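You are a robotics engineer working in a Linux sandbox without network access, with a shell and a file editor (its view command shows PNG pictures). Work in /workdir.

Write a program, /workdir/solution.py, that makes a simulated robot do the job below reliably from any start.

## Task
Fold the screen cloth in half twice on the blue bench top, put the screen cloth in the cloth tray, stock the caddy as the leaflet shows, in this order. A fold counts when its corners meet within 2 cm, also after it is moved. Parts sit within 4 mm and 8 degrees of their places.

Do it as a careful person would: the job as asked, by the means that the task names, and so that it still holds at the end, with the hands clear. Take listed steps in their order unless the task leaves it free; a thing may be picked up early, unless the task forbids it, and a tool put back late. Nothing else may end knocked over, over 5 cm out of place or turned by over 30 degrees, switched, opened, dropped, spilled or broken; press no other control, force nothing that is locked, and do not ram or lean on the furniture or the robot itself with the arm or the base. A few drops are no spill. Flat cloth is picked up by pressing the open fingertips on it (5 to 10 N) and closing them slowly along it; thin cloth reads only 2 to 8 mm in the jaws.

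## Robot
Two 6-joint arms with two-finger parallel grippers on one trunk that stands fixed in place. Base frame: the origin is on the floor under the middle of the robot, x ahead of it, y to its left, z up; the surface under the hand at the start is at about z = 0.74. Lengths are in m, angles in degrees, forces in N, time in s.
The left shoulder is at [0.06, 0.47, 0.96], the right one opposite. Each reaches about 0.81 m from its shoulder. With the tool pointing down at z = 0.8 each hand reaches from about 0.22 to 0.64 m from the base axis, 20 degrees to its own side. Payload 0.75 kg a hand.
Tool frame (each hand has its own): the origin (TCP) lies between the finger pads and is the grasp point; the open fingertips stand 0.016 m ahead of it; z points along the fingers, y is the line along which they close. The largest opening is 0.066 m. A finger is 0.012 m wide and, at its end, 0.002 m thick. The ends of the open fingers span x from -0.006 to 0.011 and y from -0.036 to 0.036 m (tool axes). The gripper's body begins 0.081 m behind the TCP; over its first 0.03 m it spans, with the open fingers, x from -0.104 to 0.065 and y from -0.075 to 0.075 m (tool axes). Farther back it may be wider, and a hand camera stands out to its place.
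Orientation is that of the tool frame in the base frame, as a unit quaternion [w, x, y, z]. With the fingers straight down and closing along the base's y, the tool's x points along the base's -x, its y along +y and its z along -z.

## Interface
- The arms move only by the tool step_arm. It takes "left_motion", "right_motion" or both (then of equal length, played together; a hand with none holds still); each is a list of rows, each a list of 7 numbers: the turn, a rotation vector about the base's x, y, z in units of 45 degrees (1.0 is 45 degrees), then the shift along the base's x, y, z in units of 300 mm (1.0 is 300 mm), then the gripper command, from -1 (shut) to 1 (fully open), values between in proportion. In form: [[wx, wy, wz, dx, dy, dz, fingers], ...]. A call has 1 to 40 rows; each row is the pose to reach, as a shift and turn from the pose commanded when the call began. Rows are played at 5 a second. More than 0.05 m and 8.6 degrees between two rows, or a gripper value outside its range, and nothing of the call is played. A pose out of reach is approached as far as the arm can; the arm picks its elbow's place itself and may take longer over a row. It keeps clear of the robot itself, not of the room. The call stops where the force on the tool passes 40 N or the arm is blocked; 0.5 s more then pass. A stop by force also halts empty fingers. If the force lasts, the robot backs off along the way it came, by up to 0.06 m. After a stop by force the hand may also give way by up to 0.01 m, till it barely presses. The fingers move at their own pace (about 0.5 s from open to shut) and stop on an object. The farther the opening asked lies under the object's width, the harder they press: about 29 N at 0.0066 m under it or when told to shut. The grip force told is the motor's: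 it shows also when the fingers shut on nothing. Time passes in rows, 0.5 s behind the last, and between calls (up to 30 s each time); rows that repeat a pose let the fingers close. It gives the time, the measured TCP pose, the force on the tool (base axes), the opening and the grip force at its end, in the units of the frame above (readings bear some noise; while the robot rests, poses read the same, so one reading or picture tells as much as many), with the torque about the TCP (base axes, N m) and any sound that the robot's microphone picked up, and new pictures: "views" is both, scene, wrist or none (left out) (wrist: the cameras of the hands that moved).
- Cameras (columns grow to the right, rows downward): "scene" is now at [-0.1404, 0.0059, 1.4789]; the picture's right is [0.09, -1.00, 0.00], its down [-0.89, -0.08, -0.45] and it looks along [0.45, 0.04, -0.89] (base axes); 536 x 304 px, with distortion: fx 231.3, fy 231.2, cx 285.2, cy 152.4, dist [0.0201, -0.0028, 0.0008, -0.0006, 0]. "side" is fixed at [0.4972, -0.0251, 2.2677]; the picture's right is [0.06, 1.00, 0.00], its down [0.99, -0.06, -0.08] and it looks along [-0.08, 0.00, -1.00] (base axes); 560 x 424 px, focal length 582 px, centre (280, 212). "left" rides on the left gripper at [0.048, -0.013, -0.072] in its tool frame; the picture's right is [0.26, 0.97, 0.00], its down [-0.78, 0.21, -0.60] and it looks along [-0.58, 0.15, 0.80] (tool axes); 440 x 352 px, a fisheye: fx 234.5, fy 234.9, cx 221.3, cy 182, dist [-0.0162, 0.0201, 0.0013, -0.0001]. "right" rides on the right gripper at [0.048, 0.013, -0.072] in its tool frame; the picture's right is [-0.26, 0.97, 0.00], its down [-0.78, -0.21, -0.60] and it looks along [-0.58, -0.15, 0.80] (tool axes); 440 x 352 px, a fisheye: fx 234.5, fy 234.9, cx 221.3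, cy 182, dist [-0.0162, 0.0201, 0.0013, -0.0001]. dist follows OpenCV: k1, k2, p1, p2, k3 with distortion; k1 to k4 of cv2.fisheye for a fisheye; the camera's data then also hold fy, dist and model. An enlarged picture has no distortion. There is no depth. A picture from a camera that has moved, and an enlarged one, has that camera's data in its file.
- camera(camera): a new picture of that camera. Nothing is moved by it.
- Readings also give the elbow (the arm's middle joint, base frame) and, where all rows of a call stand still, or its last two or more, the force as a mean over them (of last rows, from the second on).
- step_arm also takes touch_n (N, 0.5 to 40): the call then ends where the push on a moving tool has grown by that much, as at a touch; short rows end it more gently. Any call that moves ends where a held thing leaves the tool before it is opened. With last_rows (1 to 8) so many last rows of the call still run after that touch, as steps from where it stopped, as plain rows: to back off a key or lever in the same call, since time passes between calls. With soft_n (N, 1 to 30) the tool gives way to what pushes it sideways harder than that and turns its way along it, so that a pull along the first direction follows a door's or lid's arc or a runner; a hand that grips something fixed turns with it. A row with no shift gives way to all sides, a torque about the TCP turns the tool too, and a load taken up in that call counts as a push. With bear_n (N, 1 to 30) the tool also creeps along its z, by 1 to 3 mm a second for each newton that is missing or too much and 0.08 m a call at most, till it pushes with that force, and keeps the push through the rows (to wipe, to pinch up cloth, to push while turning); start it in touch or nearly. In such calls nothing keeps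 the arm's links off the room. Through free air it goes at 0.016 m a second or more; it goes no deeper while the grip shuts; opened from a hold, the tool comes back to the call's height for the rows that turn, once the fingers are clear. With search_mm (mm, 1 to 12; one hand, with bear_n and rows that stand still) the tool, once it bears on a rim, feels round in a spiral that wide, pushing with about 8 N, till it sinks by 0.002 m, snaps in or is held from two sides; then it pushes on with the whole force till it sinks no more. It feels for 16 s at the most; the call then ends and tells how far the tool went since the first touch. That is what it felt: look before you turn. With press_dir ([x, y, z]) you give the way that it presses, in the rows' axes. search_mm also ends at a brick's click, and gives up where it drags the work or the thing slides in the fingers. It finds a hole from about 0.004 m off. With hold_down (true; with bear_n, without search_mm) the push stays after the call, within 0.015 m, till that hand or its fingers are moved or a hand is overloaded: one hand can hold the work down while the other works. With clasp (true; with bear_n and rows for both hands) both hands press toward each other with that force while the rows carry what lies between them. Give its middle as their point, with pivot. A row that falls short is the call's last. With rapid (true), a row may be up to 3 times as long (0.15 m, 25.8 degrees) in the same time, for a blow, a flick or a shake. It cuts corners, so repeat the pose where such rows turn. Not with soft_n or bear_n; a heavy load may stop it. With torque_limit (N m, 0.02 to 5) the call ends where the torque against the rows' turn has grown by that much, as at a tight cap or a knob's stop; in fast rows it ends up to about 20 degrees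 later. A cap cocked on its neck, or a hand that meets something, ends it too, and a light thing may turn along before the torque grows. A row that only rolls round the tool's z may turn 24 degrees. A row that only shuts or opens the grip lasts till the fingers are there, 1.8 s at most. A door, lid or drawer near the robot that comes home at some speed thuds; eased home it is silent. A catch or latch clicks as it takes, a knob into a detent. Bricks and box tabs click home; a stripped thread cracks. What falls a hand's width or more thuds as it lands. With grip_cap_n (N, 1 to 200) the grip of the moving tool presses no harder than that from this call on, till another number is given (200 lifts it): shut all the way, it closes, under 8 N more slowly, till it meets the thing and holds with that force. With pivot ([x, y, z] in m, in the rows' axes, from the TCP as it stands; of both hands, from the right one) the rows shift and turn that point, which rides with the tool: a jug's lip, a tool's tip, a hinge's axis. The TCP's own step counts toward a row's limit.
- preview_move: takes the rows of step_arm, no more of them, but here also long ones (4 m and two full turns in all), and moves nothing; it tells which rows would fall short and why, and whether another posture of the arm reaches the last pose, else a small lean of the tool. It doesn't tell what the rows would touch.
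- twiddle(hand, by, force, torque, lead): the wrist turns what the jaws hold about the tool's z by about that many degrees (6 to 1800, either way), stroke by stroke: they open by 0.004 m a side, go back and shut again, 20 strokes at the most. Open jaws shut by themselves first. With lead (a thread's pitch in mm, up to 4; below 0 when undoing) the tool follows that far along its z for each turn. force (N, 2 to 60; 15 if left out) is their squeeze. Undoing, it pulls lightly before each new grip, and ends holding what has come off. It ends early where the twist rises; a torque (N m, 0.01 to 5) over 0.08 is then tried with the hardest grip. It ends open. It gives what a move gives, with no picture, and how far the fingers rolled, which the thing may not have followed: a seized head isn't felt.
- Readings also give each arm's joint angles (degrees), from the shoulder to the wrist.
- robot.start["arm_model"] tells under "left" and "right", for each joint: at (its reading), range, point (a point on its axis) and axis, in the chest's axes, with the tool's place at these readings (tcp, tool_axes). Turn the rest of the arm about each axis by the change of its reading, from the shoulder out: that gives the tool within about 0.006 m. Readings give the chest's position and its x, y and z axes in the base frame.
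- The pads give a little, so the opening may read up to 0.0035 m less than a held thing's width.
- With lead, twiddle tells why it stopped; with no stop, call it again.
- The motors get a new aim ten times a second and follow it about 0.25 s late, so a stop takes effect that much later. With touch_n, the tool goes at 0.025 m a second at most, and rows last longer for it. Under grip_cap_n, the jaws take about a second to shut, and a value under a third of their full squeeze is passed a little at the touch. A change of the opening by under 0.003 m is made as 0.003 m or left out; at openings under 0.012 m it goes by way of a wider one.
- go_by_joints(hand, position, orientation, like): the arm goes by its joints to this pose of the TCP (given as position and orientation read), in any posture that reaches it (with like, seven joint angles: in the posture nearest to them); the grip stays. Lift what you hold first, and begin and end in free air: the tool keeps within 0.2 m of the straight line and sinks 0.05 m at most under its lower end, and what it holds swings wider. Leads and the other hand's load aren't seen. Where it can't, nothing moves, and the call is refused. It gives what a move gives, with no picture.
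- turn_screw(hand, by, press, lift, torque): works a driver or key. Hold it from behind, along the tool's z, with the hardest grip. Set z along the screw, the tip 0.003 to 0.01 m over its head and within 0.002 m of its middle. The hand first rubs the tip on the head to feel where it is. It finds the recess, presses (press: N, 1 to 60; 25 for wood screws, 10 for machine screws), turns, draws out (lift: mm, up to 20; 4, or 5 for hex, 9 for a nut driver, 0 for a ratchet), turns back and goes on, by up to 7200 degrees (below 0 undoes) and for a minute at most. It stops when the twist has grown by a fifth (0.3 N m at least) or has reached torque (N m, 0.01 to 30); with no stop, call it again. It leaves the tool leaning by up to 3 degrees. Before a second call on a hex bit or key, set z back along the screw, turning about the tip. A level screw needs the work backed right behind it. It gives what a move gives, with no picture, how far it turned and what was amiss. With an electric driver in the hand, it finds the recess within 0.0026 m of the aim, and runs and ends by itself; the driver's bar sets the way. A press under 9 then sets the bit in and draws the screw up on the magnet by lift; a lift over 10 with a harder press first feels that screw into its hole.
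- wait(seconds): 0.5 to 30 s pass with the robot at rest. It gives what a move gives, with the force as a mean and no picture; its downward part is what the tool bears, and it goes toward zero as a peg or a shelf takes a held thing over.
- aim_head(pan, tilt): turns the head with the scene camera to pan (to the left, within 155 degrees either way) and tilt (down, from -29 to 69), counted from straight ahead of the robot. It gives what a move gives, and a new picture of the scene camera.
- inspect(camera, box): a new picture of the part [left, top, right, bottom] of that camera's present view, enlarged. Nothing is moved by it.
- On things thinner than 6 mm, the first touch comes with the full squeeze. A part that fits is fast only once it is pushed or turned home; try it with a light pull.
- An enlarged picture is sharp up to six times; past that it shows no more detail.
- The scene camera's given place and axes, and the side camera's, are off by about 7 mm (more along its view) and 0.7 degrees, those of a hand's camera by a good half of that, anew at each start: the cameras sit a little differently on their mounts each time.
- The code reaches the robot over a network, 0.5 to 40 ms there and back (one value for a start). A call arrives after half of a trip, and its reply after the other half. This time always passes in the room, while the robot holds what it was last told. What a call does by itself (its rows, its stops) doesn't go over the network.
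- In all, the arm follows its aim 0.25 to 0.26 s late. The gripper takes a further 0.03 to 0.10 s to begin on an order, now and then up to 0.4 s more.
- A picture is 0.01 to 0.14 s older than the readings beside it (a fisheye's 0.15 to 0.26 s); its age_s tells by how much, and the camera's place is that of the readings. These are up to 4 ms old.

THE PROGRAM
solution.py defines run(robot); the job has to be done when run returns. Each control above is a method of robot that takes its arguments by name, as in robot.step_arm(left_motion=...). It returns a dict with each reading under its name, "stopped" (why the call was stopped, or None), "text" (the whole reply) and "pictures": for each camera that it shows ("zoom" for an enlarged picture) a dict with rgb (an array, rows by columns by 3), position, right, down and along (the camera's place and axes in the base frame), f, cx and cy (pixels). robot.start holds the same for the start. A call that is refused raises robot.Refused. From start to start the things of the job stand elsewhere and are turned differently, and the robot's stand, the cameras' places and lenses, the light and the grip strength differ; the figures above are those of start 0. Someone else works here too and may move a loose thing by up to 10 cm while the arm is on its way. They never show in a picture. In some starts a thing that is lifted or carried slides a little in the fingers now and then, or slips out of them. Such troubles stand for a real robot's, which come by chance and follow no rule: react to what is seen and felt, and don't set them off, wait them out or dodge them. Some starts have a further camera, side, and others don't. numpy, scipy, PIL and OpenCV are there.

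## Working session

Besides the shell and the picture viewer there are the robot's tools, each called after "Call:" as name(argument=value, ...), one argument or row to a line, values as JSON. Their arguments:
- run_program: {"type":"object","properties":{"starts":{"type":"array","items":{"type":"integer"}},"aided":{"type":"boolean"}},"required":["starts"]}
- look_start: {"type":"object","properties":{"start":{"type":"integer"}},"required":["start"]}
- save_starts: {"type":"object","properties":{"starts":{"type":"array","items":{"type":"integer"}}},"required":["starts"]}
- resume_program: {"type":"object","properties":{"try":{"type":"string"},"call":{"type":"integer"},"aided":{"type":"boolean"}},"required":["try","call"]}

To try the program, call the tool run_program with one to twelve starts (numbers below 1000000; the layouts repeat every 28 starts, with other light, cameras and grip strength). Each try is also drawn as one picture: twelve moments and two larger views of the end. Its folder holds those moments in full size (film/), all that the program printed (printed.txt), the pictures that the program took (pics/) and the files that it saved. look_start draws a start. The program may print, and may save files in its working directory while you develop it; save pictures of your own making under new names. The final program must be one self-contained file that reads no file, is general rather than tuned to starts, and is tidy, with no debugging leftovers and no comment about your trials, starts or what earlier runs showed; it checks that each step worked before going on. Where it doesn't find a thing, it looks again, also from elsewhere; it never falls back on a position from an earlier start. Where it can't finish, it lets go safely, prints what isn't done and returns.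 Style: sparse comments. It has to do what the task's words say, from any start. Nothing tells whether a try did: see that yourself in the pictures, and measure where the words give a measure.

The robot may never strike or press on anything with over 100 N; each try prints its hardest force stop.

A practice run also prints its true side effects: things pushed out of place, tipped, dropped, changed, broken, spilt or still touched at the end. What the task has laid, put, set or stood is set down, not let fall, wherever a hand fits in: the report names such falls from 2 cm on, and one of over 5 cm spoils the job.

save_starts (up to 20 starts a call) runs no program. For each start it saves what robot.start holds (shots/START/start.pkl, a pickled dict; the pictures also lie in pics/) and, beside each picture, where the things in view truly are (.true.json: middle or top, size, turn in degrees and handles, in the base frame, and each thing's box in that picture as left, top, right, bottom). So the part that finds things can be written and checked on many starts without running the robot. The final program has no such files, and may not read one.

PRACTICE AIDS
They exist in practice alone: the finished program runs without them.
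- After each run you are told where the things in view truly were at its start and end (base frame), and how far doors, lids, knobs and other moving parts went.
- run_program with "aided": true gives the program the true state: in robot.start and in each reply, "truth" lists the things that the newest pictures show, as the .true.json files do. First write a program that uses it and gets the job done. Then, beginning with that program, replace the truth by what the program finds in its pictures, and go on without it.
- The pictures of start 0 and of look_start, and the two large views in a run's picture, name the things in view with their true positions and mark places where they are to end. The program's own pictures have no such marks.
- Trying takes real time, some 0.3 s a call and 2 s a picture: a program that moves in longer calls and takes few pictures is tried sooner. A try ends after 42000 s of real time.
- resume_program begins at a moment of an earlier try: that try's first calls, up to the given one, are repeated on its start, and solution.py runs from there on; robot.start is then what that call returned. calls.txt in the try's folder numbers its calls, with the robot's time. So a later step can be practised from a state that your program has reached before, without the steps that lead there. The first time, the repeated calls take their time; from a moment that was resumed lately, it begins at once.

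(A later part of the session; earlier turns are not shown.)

```bash
cd /workdir && cat src/f_cloth.py
```

```text
HALF = CLOTH_SIDE / 2
EASY_REACH = 0.582
SPAN = CLOTH_SIDE - 0.036
LAYING = np.array([[0.112, 0.175], [0.106, 0.150], [0.08, 0.125], [-0.005, 0.068], [-0.045, 0.036], [-0.06, 0.03]])
INSET = 0.014
CREEP = 0.00013  # A pressed hand slides outward, by this much for each degree of incline.
TRAY_FLOOR = 0.004
U, V = np.eye(2)


def tip_of(pose):
    return pose[:3] + axes(pose) @ [PAD_X, 0, TIP]


def incline(pose):
    return np.degrees(np.arccos(-axes(pose)[2, 2]))


def fingers_at(arm, xy, z, heading, tilt=0.0, lean=0.0, level=0.0):
    """The pose with the fingertips at a point, z over the bench; lean tips the wrist leftward.

    For more reach it is tilted by up to level degrees more, then inclined toward the shoulder.
    """
    inward = -toward(arm.outward(xy))
    way = -np.sign(inward @ toward(heading))
    for more in np.arange(0, 60, 1.5):
        R = axes([0, 0, 0, heading, tilt + way * min(more, level), 0])
        R = turn(at(left_of(inward) * np.radians(max(0, more - level)), 0)) @ turn(at(toward(heading) * -np.radians(lean), 0)) @ R
        tcp = at(xy, BENCH + z + 0.005 * abs(R[2, 0])) - R @ [PAD_X, 0, TIP]
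        if norm(tcp - R[:, 2] * arm.hand_length - arm.shoulder) < EASY_REACH:
            break
    return pose_of(tcp, R)


def hanging(rig, frame, t, z, span=SPAN):
    """Both hands at the ends of the cloth's middle line, which runs along u."""
    return {hand: fingers_at(rig.arms[hand], frame.xy(side * span / 2, t), z, frame.angle + 90 + 90 * side,
                             level=45 if z < 0.04 and frame.angle > 45 else 18 * (side > 0)) for hand, side in zip(HANDS, (1, -1))}


def closed_corner(rig, frame, s, t, z):
    return fingers_at(rig.arms["right"], frame.xy(s, t), z, frame.angle, lean=-26)


def open_corner(rig, frame, s, t, z, lean=0.0):
    return fingers_at(rig.arms["left"], frame.xy(s, t), z, frame.angle - 90, 22, lean, 18)


def across(rig, frame, s, t, z, lean=0.0):
    return fingers_at(rig.arms["left"], frame.xy(s, t), z, frame.angle + 90, 0, -lean, 35)


def overhead(rig, frame, s, t, z):
    """The left hand over a point, with its camera on one of the packet's open sides."""
    arm, xy = rig.arms["left"], frame.xy(s, t)
    return fingers_at(arm, xy, z, min(frame.angle - np.array([90, 180]), key=lambda heading: abs(wrap(heading - arm.outward(xy)))))


def together(rig, stations, gaps=None, **options):
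    return rig.move({hand: [station[hand] for station in stations] for hand in stations[0]}, gaps, **options)


def strip_work(rig, frame):
    """The hands' poses in making a strip and folding it: hand, opening, the incline that does no harm, poses."""
    lays = [hanging(rig, frame, t, z) for t, z in LAYING[[1, -1]]]
    return (("left", 0.04, 30, [lay["left"] for lay in lays]), ("right", 0.01, 36, [lay["right"] for lay in lays]),
            ("right", 0.02, 36, [closed_corner(rig, frame, s, -0.06, z) for s, z in ((-0.132, 0.014), (-0.08, 0.06), (0.05, 0.06))]),
            ("right", 0.05, 36, [closed_corner(rig, frame, 0.102, -0.074, 0.037)]),
            ("left", 0.04, 26, [open_corner(rig, frame, s, 0.056, z) for s, z in ((-0.133, 0), (-0.08, 0.06), (0.13, 0))]),
            ("left", 0.04, 10, [across(rig, frame, s, t, 0) for s, t in ((0.15, 0.06), (0.02, 0.01))]))


def strip_points(frame, open_edge=0.075):
    return at(frame.xy(*block([-HALF, -0.08, 0], [HALF, open_edge, 0], 0.02)[:, :2].T), CLOTH_Z)


def strip_merit(rig, frame, solids, edge):
    """The least clearance of cloth and hands, less a toll for long reaches."""
    outline = strip_points(frame)
    room = [clearance(outline, solids) + 0.012, outline[:, 0].min() - edge + 0.015]
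    if min(room) < 0.005:
        return min(room) - 1
    toll, work = 0.3 * max(0, -clearance(strip_points(frame, LAYING[0, 0] + 0.02), solids)), strip_work(rig, frame)
    for hand, gap, harmless, poses in work:
        points = swept(hand, poses, gap)
        room += [clearance(points, solids), 5 * (clearance(points, [TRUNK]) - 0.01)]
        toll += max(0, max(map(incline, poses)) - harmless) ** 2 * 3e-5 + max(0, max(map(rig.arms[hand].stretch, poses)) - EASY_REACH)
    return min(*room, 0.02) - toll - 4e-5 * work[0][3][-1][5] ** 2


def plan_strip(rig, near, solids, edge):
    def merit(place):
        return strip_merit(rig, Frame(place[:2], place[2]), solids, edge)
    places = block([0.4, near[1] - 0.06, 0], [0.49, near[1] + 0.09, 0], 0.03)
    found = [max((place + [0, 0, angle] for place in places), key=merit) for angle in (0, 15)]
    for step in (0.015, 0.008, 0.004):
        changes = block([-1] * 3, [1] * 3, 1) * [step, step, 400 * step]
        found = [max(place + changes, key=merit) for place in found]
    best = max(found, key=merit)
    return Frame(best[:2], best[2]), merit(best)


def middle_line(corners):
    """The line to fold along, u pointing to the left, and its length."""
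    left, right = corners[:2].mean(0), corners[2:].mean(0)
    return Frame((left + right) / 2 - 0.001 * left_of(unit(left - right)), bearing(left - right)), norm(left - right)


def slide_caddy(rig, bench, needed, pin):
    """Takes the caddy by the web between two holes and draws it off the needed points, while the left hand pins the cloth."""
    def room(shift):
        caddy = caddy_at(bench.caddy + [*shift, 0])
        return min([clearance(needed, [caddy])] + [caddy.distance(foot) - part.radius + 0.01 for part, foot in bench.parts.items()])
    if bench.caddy_drawn:
        raise Failed("the cloth is caught under the caddy")
    arm, shift = rig.arms["right"], max(0.025 * toward(np.arange(0, 360, 15)), key=room)
    web = min(bench.caddy[:2] + spun([[-0.088, -0.002], [0.087, -0.002]], bench.caddy[2]), key=lambda xy: norm(needed[:, :2] - xy).min())
    heading = min(bench.caddy[2] + np.array([0, 180]), key=lambda heading: abs(wrap(heading - arm.outward(web))))
    start, end = (fingers_at(arm, xy, CADDY_TOP - BENCH - 0.011, heading) for xy in (web, web + shift))
    go(rig, {"left": raised(pin, 0.12)}, {"left": 0.04})
    touch_down(rig, {"left": pin}, 0.04, 14)
    travel(rig, start, TRAVEL, {"right": 0.06})
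    if rig.move({"right": [raised(start, 0.025), start]}, pace=0.01):
        rig.grip({"right": 0.0}, rows=3, rest=2, grip_cap_n=GRIP)
        note("web", rig.gap("right") * 1000, shift * 1000)
        rig.move({"right": [raised(start, 0.012), raised(end, 0.012)]}, pace=0.004)
        note("slid", (rig.pose("right") - end)[:3] * 1000, rig.reading["right_force"], rig.reading["left_force"])
        note("look", "right")
        rig.move({"right": raised(end, -0.001)}, pace=0.004)
    bench.caddy_drawn = True
    release(rig, 0.055)
    park(rig, "left")
    bench.survey()


def make_room(rig, bench, corners):
    """Plans where the strip will lie; None if things stood in the way and had to be set aside."""
    line, length = middle_line(corners)
    pinch = swept("right", [hanging(rig, line, 0, z, length - 0.036)["right"] for z in (0, 0.03, 0.06)], 0.04)
    spread = at(line.xy(*block([-HALF, -HALF, 0], [HALF, HALF, 0], 0.005)[:, :2].T), CLOTH_Z)
    if clearance(np.vstack([pinch, spread]), [caddy_at(bench.caddy)]) < 0.003:
        return slide_caddy(rig, bench, np.vstack([pinch, spread]), hanging(rig, line, 0, 0.001, length - 0.08)["left"])
    blocking = [part for part, foot in bench.parts.items() if clearance(pinch, part.solids(foot)) < 0.009]
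    backdrop = [Backdrop(rig.whole)]
    frame, merit = plan_strip(rig, line.origin, bench.solids(blocking) + backdrop, bench.edge)
    if merit < 0.0065:
        frame, merit = plan_strip(rig, line.origin, bench.solids(PARTS) + backdrop, bench.edge)
    needed = np.vstack([pinch, strip_points(frame)] + [swept(hand, poses, gap) for hand, gap, _, poses in strip_work(rig, frame)])
    blocking = [part for part, foot in bench.parts.items() if clearance(needed, part.solids(foot)) < 0.004 or part in blocking]
    note("plan", frame.origin * 1000, frame.angle, merit * 1000, [part.name for part in blocking])
    for part in blocking:
        Errand(bench, part).persist(Errand.set_aside, np.vstack([needed, spread]))
    return None if blocking else frame


def rim_in(view, frame, ground=blue, height=0.0):
    points, normals = rim_on_bench(view, *cloth_rim(view, ground), CLOTH_Z + height)
    return frame.local(points), spun(normals, -frame.angle)


def edge_near(rim, place, out, width=0.025):
    """How far the rim that faces the way out lies beyond a place; None if it is not seen."""
    points, normals = rim
    beyond, aside = (points - place) @ out, cross2(points - place, np.array(out))
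    good = (normals @ out > 0.75) & (np.abs(aside) < width) & (np.abs(beyond) < 0.05)
    return np.median(beyond[good]) if good.sum() > 5 else None


def corner_near(rim, place, along):
    """The open corner near a place, at the end of the cloth that faces the way along; None if it is not seen."""
    corner = np.array(place, float)
    for _ in range(2):
        end, side = edge_near(rim, corner - 0.022 * V, along, 0.018), edge_near(rim, corner - 0.025 * along, V, 0.02)
        corner += (end or 0) * along + (side or 0) * V
    return None if end is None or side is None else corner


def touch_down(rig, poses, gap, force):
    go(rig, {hand: [raised(pose, 0.028), raised(pose, 0.008)] for hand, pose in poses.items()}, dict.fromkeys(poses, gap), pace=0.008)
    return rig.press(poses, force)


def pinch_line(rig, line, length, gap=0.04, force=8, slack=0.01):
    """Pinches the cloth near both ends of a line and lifts it a little; gives the span to carry it by."""
    poses, empty = hanging(rig, line, 0, 0.001, length - 0.036), HANDS
    for hand, pose in poses.items():
        pose[:2] -= CREEP * incline(pose) * toward(rig.arms[hand].outward(pose))
    for _ in range(4):
        touch_down(rig, {hand: poses[hand] for hand in empty}, gap, force)
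        note("down", *[line.local(tip_of(rig.pose(hand))) * 1000 - [side * (length - 0.036) * 500, 0] for hand, side in zip(HANDS, (1, -1))])
        for hand in empty:
            for rows in (6, 2, 1):
                if rig.gap(hand) > gap / 2:
                    rig.press({hand: poses[hand]}, force - 1)
                if rig.grip({hand: 0.0}, rows=rows, rest=2, grip_cap_n=20):
                    break
        note("pinch", [rig.gap(hand) for hand in HANDS], *[line.local(tip_of(rig.pose(hand))) * 1000 - [side * (length - 0.036) * 500, 0] for hand, side in zip(HANDS, (1, -1))], poses["right"][4], (tip_of(rig.pose("right"))[2] - BENCH) * 1000)
        if min(map(rig.gap, HANDS)) > 0.001:
            span = norm(tip_of(rig.pose("left")) - tip_of(rig.pose("right"))) - slack
            together(rig, [hanging(rig, line, 0, z, span + less) for z, less in ((0.005, 0.4 * slack), (0.012, 0), (0.025, 0))], pace=0.008)
            if min(map(rig.gap, HANDS)) > 0.001:
                return span
            together(rig, [hanging(rig, line, 0, 0.005, span + slack)], pace=0.008)
        empty = [hand for hand in HANDS if rig.gap(hand) <= 0.001]
        go(rig, {hand: raised(poses[hand], 0.02) for hand in empty}, dict.fromkeys(empty, gap), pace=0.008, grip_cap_n=200)
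    raise Failed("the cloth could not be pinched")


def take_cloth(rig, bench):
    """Gets hold of the spread cloth by its middle line; gives that line, the span and the place for the strip."""
    for _ in range(5):
        scene = see_cloth(rig)
        frame = make_room(rig, bench, corners_in(rig, scene))
        if frame is None:
            park(rig, "right")
            continue
        line, length = middle_line(corners_in(rig, scene))
        together(rig, [hanging(rig, line, 0, 0.16, CLOTH_SIDE)], dict.fromkeys(HANDS, 0.04), rest=2)
        if not has_moved(rig, scene, rig.zoom(around(line.origin, 0.25))):
            for hand in HANDS:
                match_rim(rig, rig.wrist(hand), scene)
            line, length = middle_line(corners_in(rig, scene))
            together(rig, [hanging(rig, line, 0, z, length - 0.036) for z in (0.12, 0.035)], pace=0.02)
            if not has_moved(rig, scene, rig.zoom(around(line.origin, 0.25))):
                return line, pinch_line(rig, line, length), frame
        park(rig, *HANDS)
        bench.see_tray()
        bench.survey()
        park(rig, "right")
    raise Failed("the cloth does not stay in its place")


def lay_strip(rig, line, span, frame):
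    """Lets the cloth hang in half, turns it and lays it down; the right hand keeps its hold."""
    top, over = LAYING[0, 1], Frame(frame.xy(0, LAYING[0, 0]), frame.angle)
    together(rig, [hanging(rig, line, 0, z, span) for z in (0.045, 0.1, top)], pace=0.015)
    together(rig, [hanging(rig, between(line, over, k), 0, top, span) for k in np.linspace(0.125, 1, 8)], pace=0.02, rest=6)
    note("hang", over)
    stations = [hanging(rig, frame, t, z, span) for t, z in LAYING[1:]]
    t, z = LAYING[-1]
    stations[-1]["right"] = closed_corner(rig, frame, -span / 2, t, z)
    together(rig, stations, pace=0.012)
    note("laid", [rig.gap(hand) for hand in HANDS])
    rig.grip({"left": 0.03}, rows=2, rest=1, grip_cap_n=200)
    rig.move({"left": raised(rig.pose("left"), 0.04), "right": closed_corner(rig, frame, -span / 2, t, 0.013)}, pace=0.008)
    go(rig, {"left": [hanging(rig, frame, 0.12, 0.15, 0.2)["left"], open_corner(rig, frame, -0.07, 0.17, 0.16)]})


def close_by(rig, way, gap, shift, roll=0.0, lead=0.0, force=20, till=0.0):
    """Closes the left hand while it moves along way, so that its rear finger pushes the cloth's edge."""
    steps = []
    for part in np.r_[np.linspace(0.1, 1, 10), 1, 1]:
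        tip = at(-left_of(way), 0) * roll * part
        steps.append([*tip, *(at(way * (shift * part + lead * min(1, 3 * part)), 0) + np.cross(np.radians(tip), TIP * UP)), gap + (till - gap) * part])
    if not rig.push({"left": steps}, grip_cap_n=force):
        rig.grip({"left": till}, rest=2)


def straddle(rig, frame, posture, edge, t, out, gap, lean, force, outside=0.005):
    """Sets the left hand down with one finger on the cloth and the other just beyond its end, which faces out along u."""
    s = edge + out * (outside - gap / 2)
    for _ in range(3):
        touch_down(rig, {"left": posture(rig, frame, s, t, 0.002, out * lean)}, gap, force)
        rig.grip({"left": gap}, rest=1)
        pose = rig.pose("left")
        finger = max((frame.local(pose[:3] + axes(pose) @ [0.008, side * rig.gap("left") / 2, TIP]) for side in (-1, 1)), key=lambda at_: out * at_[0])
        beyond = edge_near(rim_in(rig.wrist("left"), frame), finger, out * U, 0.02)
        note("land", (finger - [edge, t]) * 1000, beyond and beyond * 1000, (tip_of(pose)[2] - BENCH) * 1000, pose[5])
        if beyond is None or abs(beyond + outside) < 0.0055:
            break
        s += out * (beyond + outside)
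        rig.move({"left": raised(pose, 0.025)}, pace=0.012)


def pinch_open_corner(rig, frame, corner, gap, loose=0.013, light=0.005):
    """Pinches both layers at the strip's near end with the left hand, and lifts them; gives that corner and the place of the hold.

    The grip is light at first, since a firm one on the bench draws the top layer askew.
    """
    go(rig, {"left": open_corner(rig, frame, corner[0] + 0.015, corner[1] - 0.005, 0.05)}, {"left": gap}, rest=2, grip_cap_n=200)
    seen = corner_near(rim_in(rig.wrist("left"), frame), corner, -U)
    corner = corner if seen is None else seen
    note("near", corner * 1000)
    straddle(rig, frame, open_corner, corner[0], corner[1] - INSET, -1, gap, 2.7, 8)
    close_by(rig, frame.u, gap, (gap - loose) / 2, lead=0.004, till=loose)
    note("cloth", frame, "f1", rig.gap("left") * 1000)
    pose = raised(rig.pose("left"), 0.003)
    rig.move({"left": pose}, pace=0.002)
    rig.move({"left": pose + [*0.004 * frame.u, 0, 0, 0, 0]}, {"left": light}, pace=0.002, rest=5, grip_cap_n=4)
    note("closed", rig.gap("left") * 1000)
    if rig.gap("left") > 0.0083:
        rig.grip({"left": light}, rest=3, grip_cap_n=20)
        note("firm", rig.gap("left") * 1000)
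    if rig.gap("left") > 0.0083:
        rig.grip({"left": rig.gap("left") + 0.006}, rest=1)
        rig.grip({"left": 0.0}, rest=2, grip_cap_n=200)
        note("again", rig.gap("left") * 1000)
    s, t = frame.local(tip_of(rig.pose("left"))) - [0.005, 0]
    for _ in range(3):
        if rig.move({"left": open_corner(rig, frame, s + 0.014, t, 0.028)}, pace=0.01):
            break
    rig.grip({"left": 0.0}, rest=4, grip_cap_n=20)
    note("lifted", rig.gap("left") * 1000)
    return corner, np.array([s, t])


def at_corners(rig, frame, holds, z):
    return {"left": open_corner(rig, frame, *holds[0], z), "right": closed_corner(rig, frame, *holds[1], z)}


def raise_end(rig, frame, corner):
    """Raises the strip's near end by both corners; gives the open corner and the places of the two holds as they lay."""
    held = frame.local(tip_of(rig.pose("right")))
    for gap in (0.04, 0.04, 0.042, 0.04, 0.038, 0.042):
        corner, hold = pinch_open_corner(rig, frame, corner, gap)
        holds = np.array([hold, held + 0.004 * V])
        if 0.0015 < rig.gap("left") < 0.009:
            low, high = (at_corners(rig, frame, holds + s * U, z) for s, z in ((0.014, 0.03), (0.05, 0.06)))
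            together(rig, [low, high], pace=0.01, rest=2)
            view, bared = rig.wrist("left"), corner + block([0.04, -0.05, 0], [0.06, -0.025, 0], 0.003)[:, :2]
            left_lying = sample(yellow(view.rgb).astype(np.float32), view.pixel(at(frame.xy(*bared.T), CLOTH_Z))).mean()
            note("cloth", frame, "take", rig.gap("left") * 1000, float(left_lying))
            if left_lying < 0.4:
                return corner, holds
            together(rig, [low], pace=0.01)
        rig.move({"left": open_corner(rig, frame, *hold + 0.003 * U, 0.008), "right": closed_corner(rig, frame, *held, 0.013)}, pace=0.008)
        rig.move({"left": open_corner(rig, frame, *hold - 0.012 * U, 0.008)}, {"left": gap}, pace=0.004, grip_cap_n=200)
        note("cloth", frame, "f1", 0.0)
    raise Failed("the strip's end could not be pinched")


def clings(view):
    """Whether a hand camera shows cloth right beside one of the open pads."""
    (p, R), cloth = view.tool, yellow(view.rgb).astype(np.float32)
    beside = block([PAD_X, view.gap / 2 - 0.005, 0.002], [PAD_X, view.gap / 2 - 0.002, 0.01], 0.001)
    note("cling", *[float(sample(cloth, view.pixel(p + beside * [1, side, 1] @ R.T)).mean()) for side in (-1, 1)])
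    return any(sample(cloth, view.pixel(p + beside * [1, side, 1] @ R.T)).mean() > 0.5 for side in (-1, 1))


def free_right_hand(rig, frame):
    """Opens it and draws it off the cloth. Cloth that clings to a pad lets go after a light squeeze while it is slack."""
    s, t = frame.local(tip_of(rig.pose("right")))
    rig.move({"right": closed_corner(rig, frame, s, t, 0.028)}, {"right": 0.01}, pace=0.006, grip_cap_n=200)
    for force in (3, 3, 10, 3, 200, 3):
        go(rig, {"right": closed_corner(rig, frame, s, t - 0.012, 0.038)}, {"right": 0.05}, pace=0.006)
        go(rig, {"right": closed_corner(rig, frame, s + 0.012, t - 0.012, 0.065)}, pace=0.012, rest=2)
        if not clings(rig.wrist("right")):
            return
        go(rig, {"right": closed_corner(rig, frame, s + 0.008, t - 0.004, 0.048)}, {"right": 0.024}, pace=0.006)
        for squeeze in (200, force):
            rig.grip({"right": 0.004 * (squeeze != force)}, rest=2, grip_cap_n=squeeze)
            rig.grip({"right": 0.03}, rest=2, grip_cap_n=200)
            note("look", "right")
    raise Failed("the cloth clings to the right hand")


def let_flap_go(rig, frame):
    """The right hand lets go while the left still holds; then the left unrolls the hem."""
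    free_right_hand(rig, frame)
    s, t = frame.local(tip_of(rig.pose("left")))
    for ahead, z, pace in ((0.015, 0.012, 0.004), (0.035, 0.012, 0.006), (0.039, 0.055, 0.015)):
        rig.move({"left": open_corner(rig, frame, s + ahead, t, z)}, {"left": 0.03}, pace=pace, grip_cap_n=200)
    go(rig, {"right": [rig.pose("right") + [*-0.02 * frame.v, 0.07, 0, 0, 0], PARK["right"]]})


def fold_strip(rig, frame):
    """Takes the strip's near end by both corners and lays it on the far end; gives the packet's open corner."""
    rim = rim_in(rig.zoom(around(frame.origin, 0.2)), frame)
    near, far = (corner_near(rim, [way * HALF, 0.07], way * U) for way in (-1, 1))
    note("cloth", frame, "f1", near, far, [edge_near(rim, [s, -0.075], -V, 0.03) for s in (-0.05, 0.11)])
    if near is None or far is None:
        raise Failed("the folded strip is not to be seen")
    note("save", "strip", None, frame, near)
    near, holds = raise_end(rig, frame, near)
    length, aside = far[0] - holds[1, 0], far[1] - near[1]
    together(rig, [at_corners(rig, frame, holds + [length - s, aside * share], z)
                   for s, z, share in ((0.19, 0.078, 0.3), (0.153, 0.088, 0.6), (0.115, 0.072, 0.9))], pace=0.012, rest=2)
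    seen = corner_near(rim_in(rig.wrist("left"), frame), far, U)
    note("cloth", frame, "far", far, seen)
    if seen is not None:
        far = seen - [0, max(0, seen[1] - far[1] - 0.003) / 2]
    hem = 0.033 if rig.gap("left") > 0.0035 else 0.036
    ends = np.c_[far[0] - hem + np.array([0.012, 0]), holds[:, 1] + far[1] - near[1] - 0.004]
    together(rig, [at_corners(rig, frame, ends - s * U, z) for s, z in ((0.06, 0.062), (0.03, 0.034), (0.015, 0.015))], pace=0.012)
    rig.move({"left": open_corner(rig, frame, far[0] - hem, ends[0, 1], 0.012)}, pace=0.004)
    note("cloth", frame, "held", frame.local(tip_of(rig.pose("left"))) - far)
    let_flap_go(rig, frame)
    return far


def flatten(rig, frame, floor, corner, sweep=0.0):
    """Presses down a corner that curls up, after a low sweep toward it."""
    def finger(back, height):
        return overhead(rig, frame, *(corner - 0.004 - back * np.array([1, 0.4])), floor + height)
    go(rig, {"left": finger(sweep, 0.05)}, {"left": 0.0})
    go(rig, {"left": [finger(sweep, 0.028), finger(0.9 * sweep, 0.014), finger(0, 0.011)]}, pace=0.006)
    rig.press({"left": finger(0, 0.005)}, 4)
    go(rig, {"left": raised(rig.pose("left"), 0.04)}, pace=0.012)
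    note("cloth", frame, "tap")


def trailing(packet, goal, share):
    """The packet's frame on its way to the goal, drawn crease first, so that its open end follows without skidding."""
    ahead, aside = goal.local(packet.xy(0.074)) - [0.074, 0]
    points = np.array([packet.xy(0.074), packet.xy(0.074 - max(0.06, 0.85 * aside)), goal.xy(0.074 + min(ahead, 0.18)), goal.xy(0.074)])
    while len(points) > 2:
        points = points[:-1] + share * np.diff(points, axis=0)
    way = points[0] - points[1]
    return Frame(points[0] - share * way - 0.074 * unit(way), bearing(way))


def take_packet(rig, packet, gap=0.04, t=0.009):
    """Grips the packet by its last crease; False if it is not there."""
    go(rig, {"left": across(rig, packet, -0.064, t, 0.06)}, {"left": gap}, rest=2)
    rim = rim_in(rig.wrist("left"), packet)
    beyond = edge_near(rim, [-0.072, t], -U, 0.02)
    note("crease", beyond and beyond * 1000)
    if beyond is None or abs(beyond) > 0.025:
        return False
    straddle(rig, packet, across, -0.072 - beyond, t, -1, gap, 5, 5, 0.009)
    note("cloth", packet, "land")
    close_by(rig, packet.u, gap, 0.02, 1, 0.006, 10)
    return rig.gap("left") > 0.002


def draw_packet(rig, packet, goal):
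    """Draws the held packet to the goal and lets it go; gives its frame as far as it got."""
    hold = packet.local(tip_of(rig.pose("left")))
    note("cloth", packet, "hold", hold, rig.gap("left") * 1000)
    frames = [trailing(packet, goal, share) for share in np.linspace(0, 1, 21)]
    gone = np.cumsum(norm(np.diff([f.xy(*hold) for f in frames], axis=0)))
    heights = np.minimum(np.interp(gone, [0, 0.015, 0.04, 0.1, 0.2], [0.008, 0.025, 0.037, 0.046, 0.052]),
                         np.interp(gone[-1] - gone, [0, 0.04, 0.08], [0.021, 0.043, 0.052]))
    poses = [across(rig, f, hold[0] + 0.4 * max(0, z - 0.02), hold[1], z, min(38, 12 + 1200 * way)) for f, way, z in zip(frames[1:], gone, heights)]
    for stretch in (poses[:9], poses[9:]):
        rig.move({"left": stretch}, pace=0.012)
        if rig.gap("left") < 0.001:
            return min(frames, key=lambda frame: norm(frame.xy(*hold) - tip_of(rig.pose("left"))[:2]))
    note("cloth", goal, "down", rig.gap("left") * 1000)
    rig.grip({"left": 0.02}, rows=2, rest=1, grip_cap_n=200)
    go(rig, {"left": [across(rig, goal, hold[0] - s, hold[1], z, 38) for s, z in ((0.022, 0.028), (0.035, 0.07))]}, {"left": 0.036}, pace=0.008)
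    return goal


def put_in_tray(rig, bench, packet):
    """Gives the packet's frame once it is seen to lie in the tray."""
    for _ in range(5):
        park(rig, "left")
        bench.see_tray()
        packet = see_packet(rig, packet)
        if np.abs(bench.tray.local(packet.origin)).max() < 0.04:
            return packet
        go(rig, {"left": across(rig, packet, -0.064, 0.02, 0.15)}, {"left": 0.04}, grip_cap_n=200)
        if take_packet(rig, packet):
            packet = draw_packet(rig, packet, Frame(bench.tray.xy(0, 0.014), bench.tray.angle - 90))
        else:
            rig.grip({"left": 0.04}, rest=1, grip_cap_n=200)
    raise Failed("the folded cloth could not be brought into the tray")


def layer_corners(view, frame, z, corner, step=0.00025):
    """How far the whole cloth reaches near a corner, and its top layer, which ends at the first sharp line."""
    places = corner + np.stack(np.meshgrid(*[np.arange(-0.05, 0.03, step)] * 2), -1)
    rgb = sample(view.rgb, view.pixel(at(frame.xy(places[..., 0], places[..., 1]), BENCH + z)))
    light, cloth, sharp = np.log(rgb[..., :2].sum(-1) + 20), grown(grown(yellow(blur(rgb, 2)), -2), 2), 0
    for angle in range(0, 180, 12):
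        a, b = np.moveaxis(spun(np.stack(np.meshgrid(*[np.arange(-14, 15)] * 2), -1), angle), -1, 0)
        kernel = a * np.exp(-a * a / 3.5 - b * b / 72)
        sharp = np.maximum(sharp, np.abs(cv2.filter2D(light - blur(light, 5), -1, 2 * kernel / np.abs(kernel).sum())))
    if cloth.mean() < 0.03:
        return None
    top = places[grown(largest(grown(cloth & (sharp < max(0.025, 3 * np.median(sharp[cloth]))), -5)), 5)]
    cloth = places[cloth]
    return cloth[cloth.sum(1) > cloth.sum(1).max() - 0.014].max(0) - 0.001, top[top.sum(1).argmax()] + 0.0025


def see_corners(rig, frame, floor, corner):
    """The packet's open corner and that of its top layer, seen from outside."""
    for _ in range(3):
        s, t = frame.local(frame.xy(*corner + 0.028) + 0.048 * toward(overhead(rig, frame, *corner, 0)[3]))
        go(rig, {"left": overhead(rig, frame, s, t, floor + 0.062)}, {"left": FULL_GAP}, rest=2)
        view = rig.wrist("left")
        pixels = view.pixel(at(frame.xy(*around(corner - 0.01, 0.04)[:, :2].T), BENCH + floor + 0.014)).clip(0, view.size - 1)
        found = layer_corners(rig.wrist("left", np.r_[pixels.min(0), pixels.max(0)]), frame, floor + 0.014, corner)
        if found is not None and np.abs(found[0] - corner).max() < 0.022:
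            return found
        corner = corner - 0.03 if found is None else found[0]
    raise Failed("the folded cloth's corner is not to be seen")


def draw_top(rig, frame, floor, corner, top):
    """Pinches the top layer alone at its corner and lays that on the others, following them as they slide."""
    def fingers(s, t, z):
        return {"left": across(rig, frame, s, t - 0.022, floor + z, 2)}
    gap = 0.038
    s, t = top[0] + 0.004 - gap / 2, top[1]
    go(rig, fingers(s, t, 0.05), {"left": gap})
    touch_down(rig, fingers(s, t, 0.004), gap, 3)
    close_by(rig, -frame.u, gap, 0.018)
    rig.move(fingers(frame.local(tip_of(rig.pose("left")))[0], t, 0.022), pace=0.005)
    note("cloth", frame, "pinched", rig.gap("left") * 1000)
    for z in (0.02, 0.018, 0.011):
        slid = edge_near(rim_in(rig.wrist("left"), frame, pale if floor else blue, floor + 0.004), corner - 0.036 * V, U, 0.014)
        s, t = corner[0] - 0.031 + (slid or 0), corner[1] - 0.002
        note("cloth", frame, "slid", [-0.003, slid])
        rig.move(fingers(s, t, z), pace=0.005)
    rig.move(fingers(s + 0.012, t, 0.012), {"left": 0.024}, pace=0.003, grip_cap_n=200)
    together(rig, [fingers(s + 0.022, t, 0.013), fingers(s + 0.022, t, 0.05)], pace=0.006)


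def even_up(rig, frame, floor, corner, overhang=None):
    """Lays the top layer's corner flat on the others; gives the open corner and its overhang.

    The third layer may overhang the lower two and hide them; where that is not given, corner tells where they end.
    """
    rim, top = see_corners(rig, frame, floor, corner)
    note("cloth", frame, "first", rim, top - rim)
    for sweep, last in ((0, False), (0.03, False), (0.03, True)):
        flatten(rig, frame, floor, top, sweep)
        rim, top = see_corners(rig, frame, floor, rim)
        if overhang is None:
            overhang = np.clip(rim[0] - corner[0], 0, 0.014)
        goal = rim - [0.7 * overhang, 0.005]
        note("cloth", frame, "seen", rim, top - rim, overhang * 1000, norm(top - goal) * 1000)
        if norm(top - goal) < (0.024 if last else 0.0125):
            return rim, overhang
        if last:
            raise Failed("the folded cloth's corners do not meet")
        draw_top(rig, frame, floor, goal, top)
        rim, top = see_corners(rig, frame, floor, rim)
        note("cloth", frame, "drawn", rim, top - rim)
```

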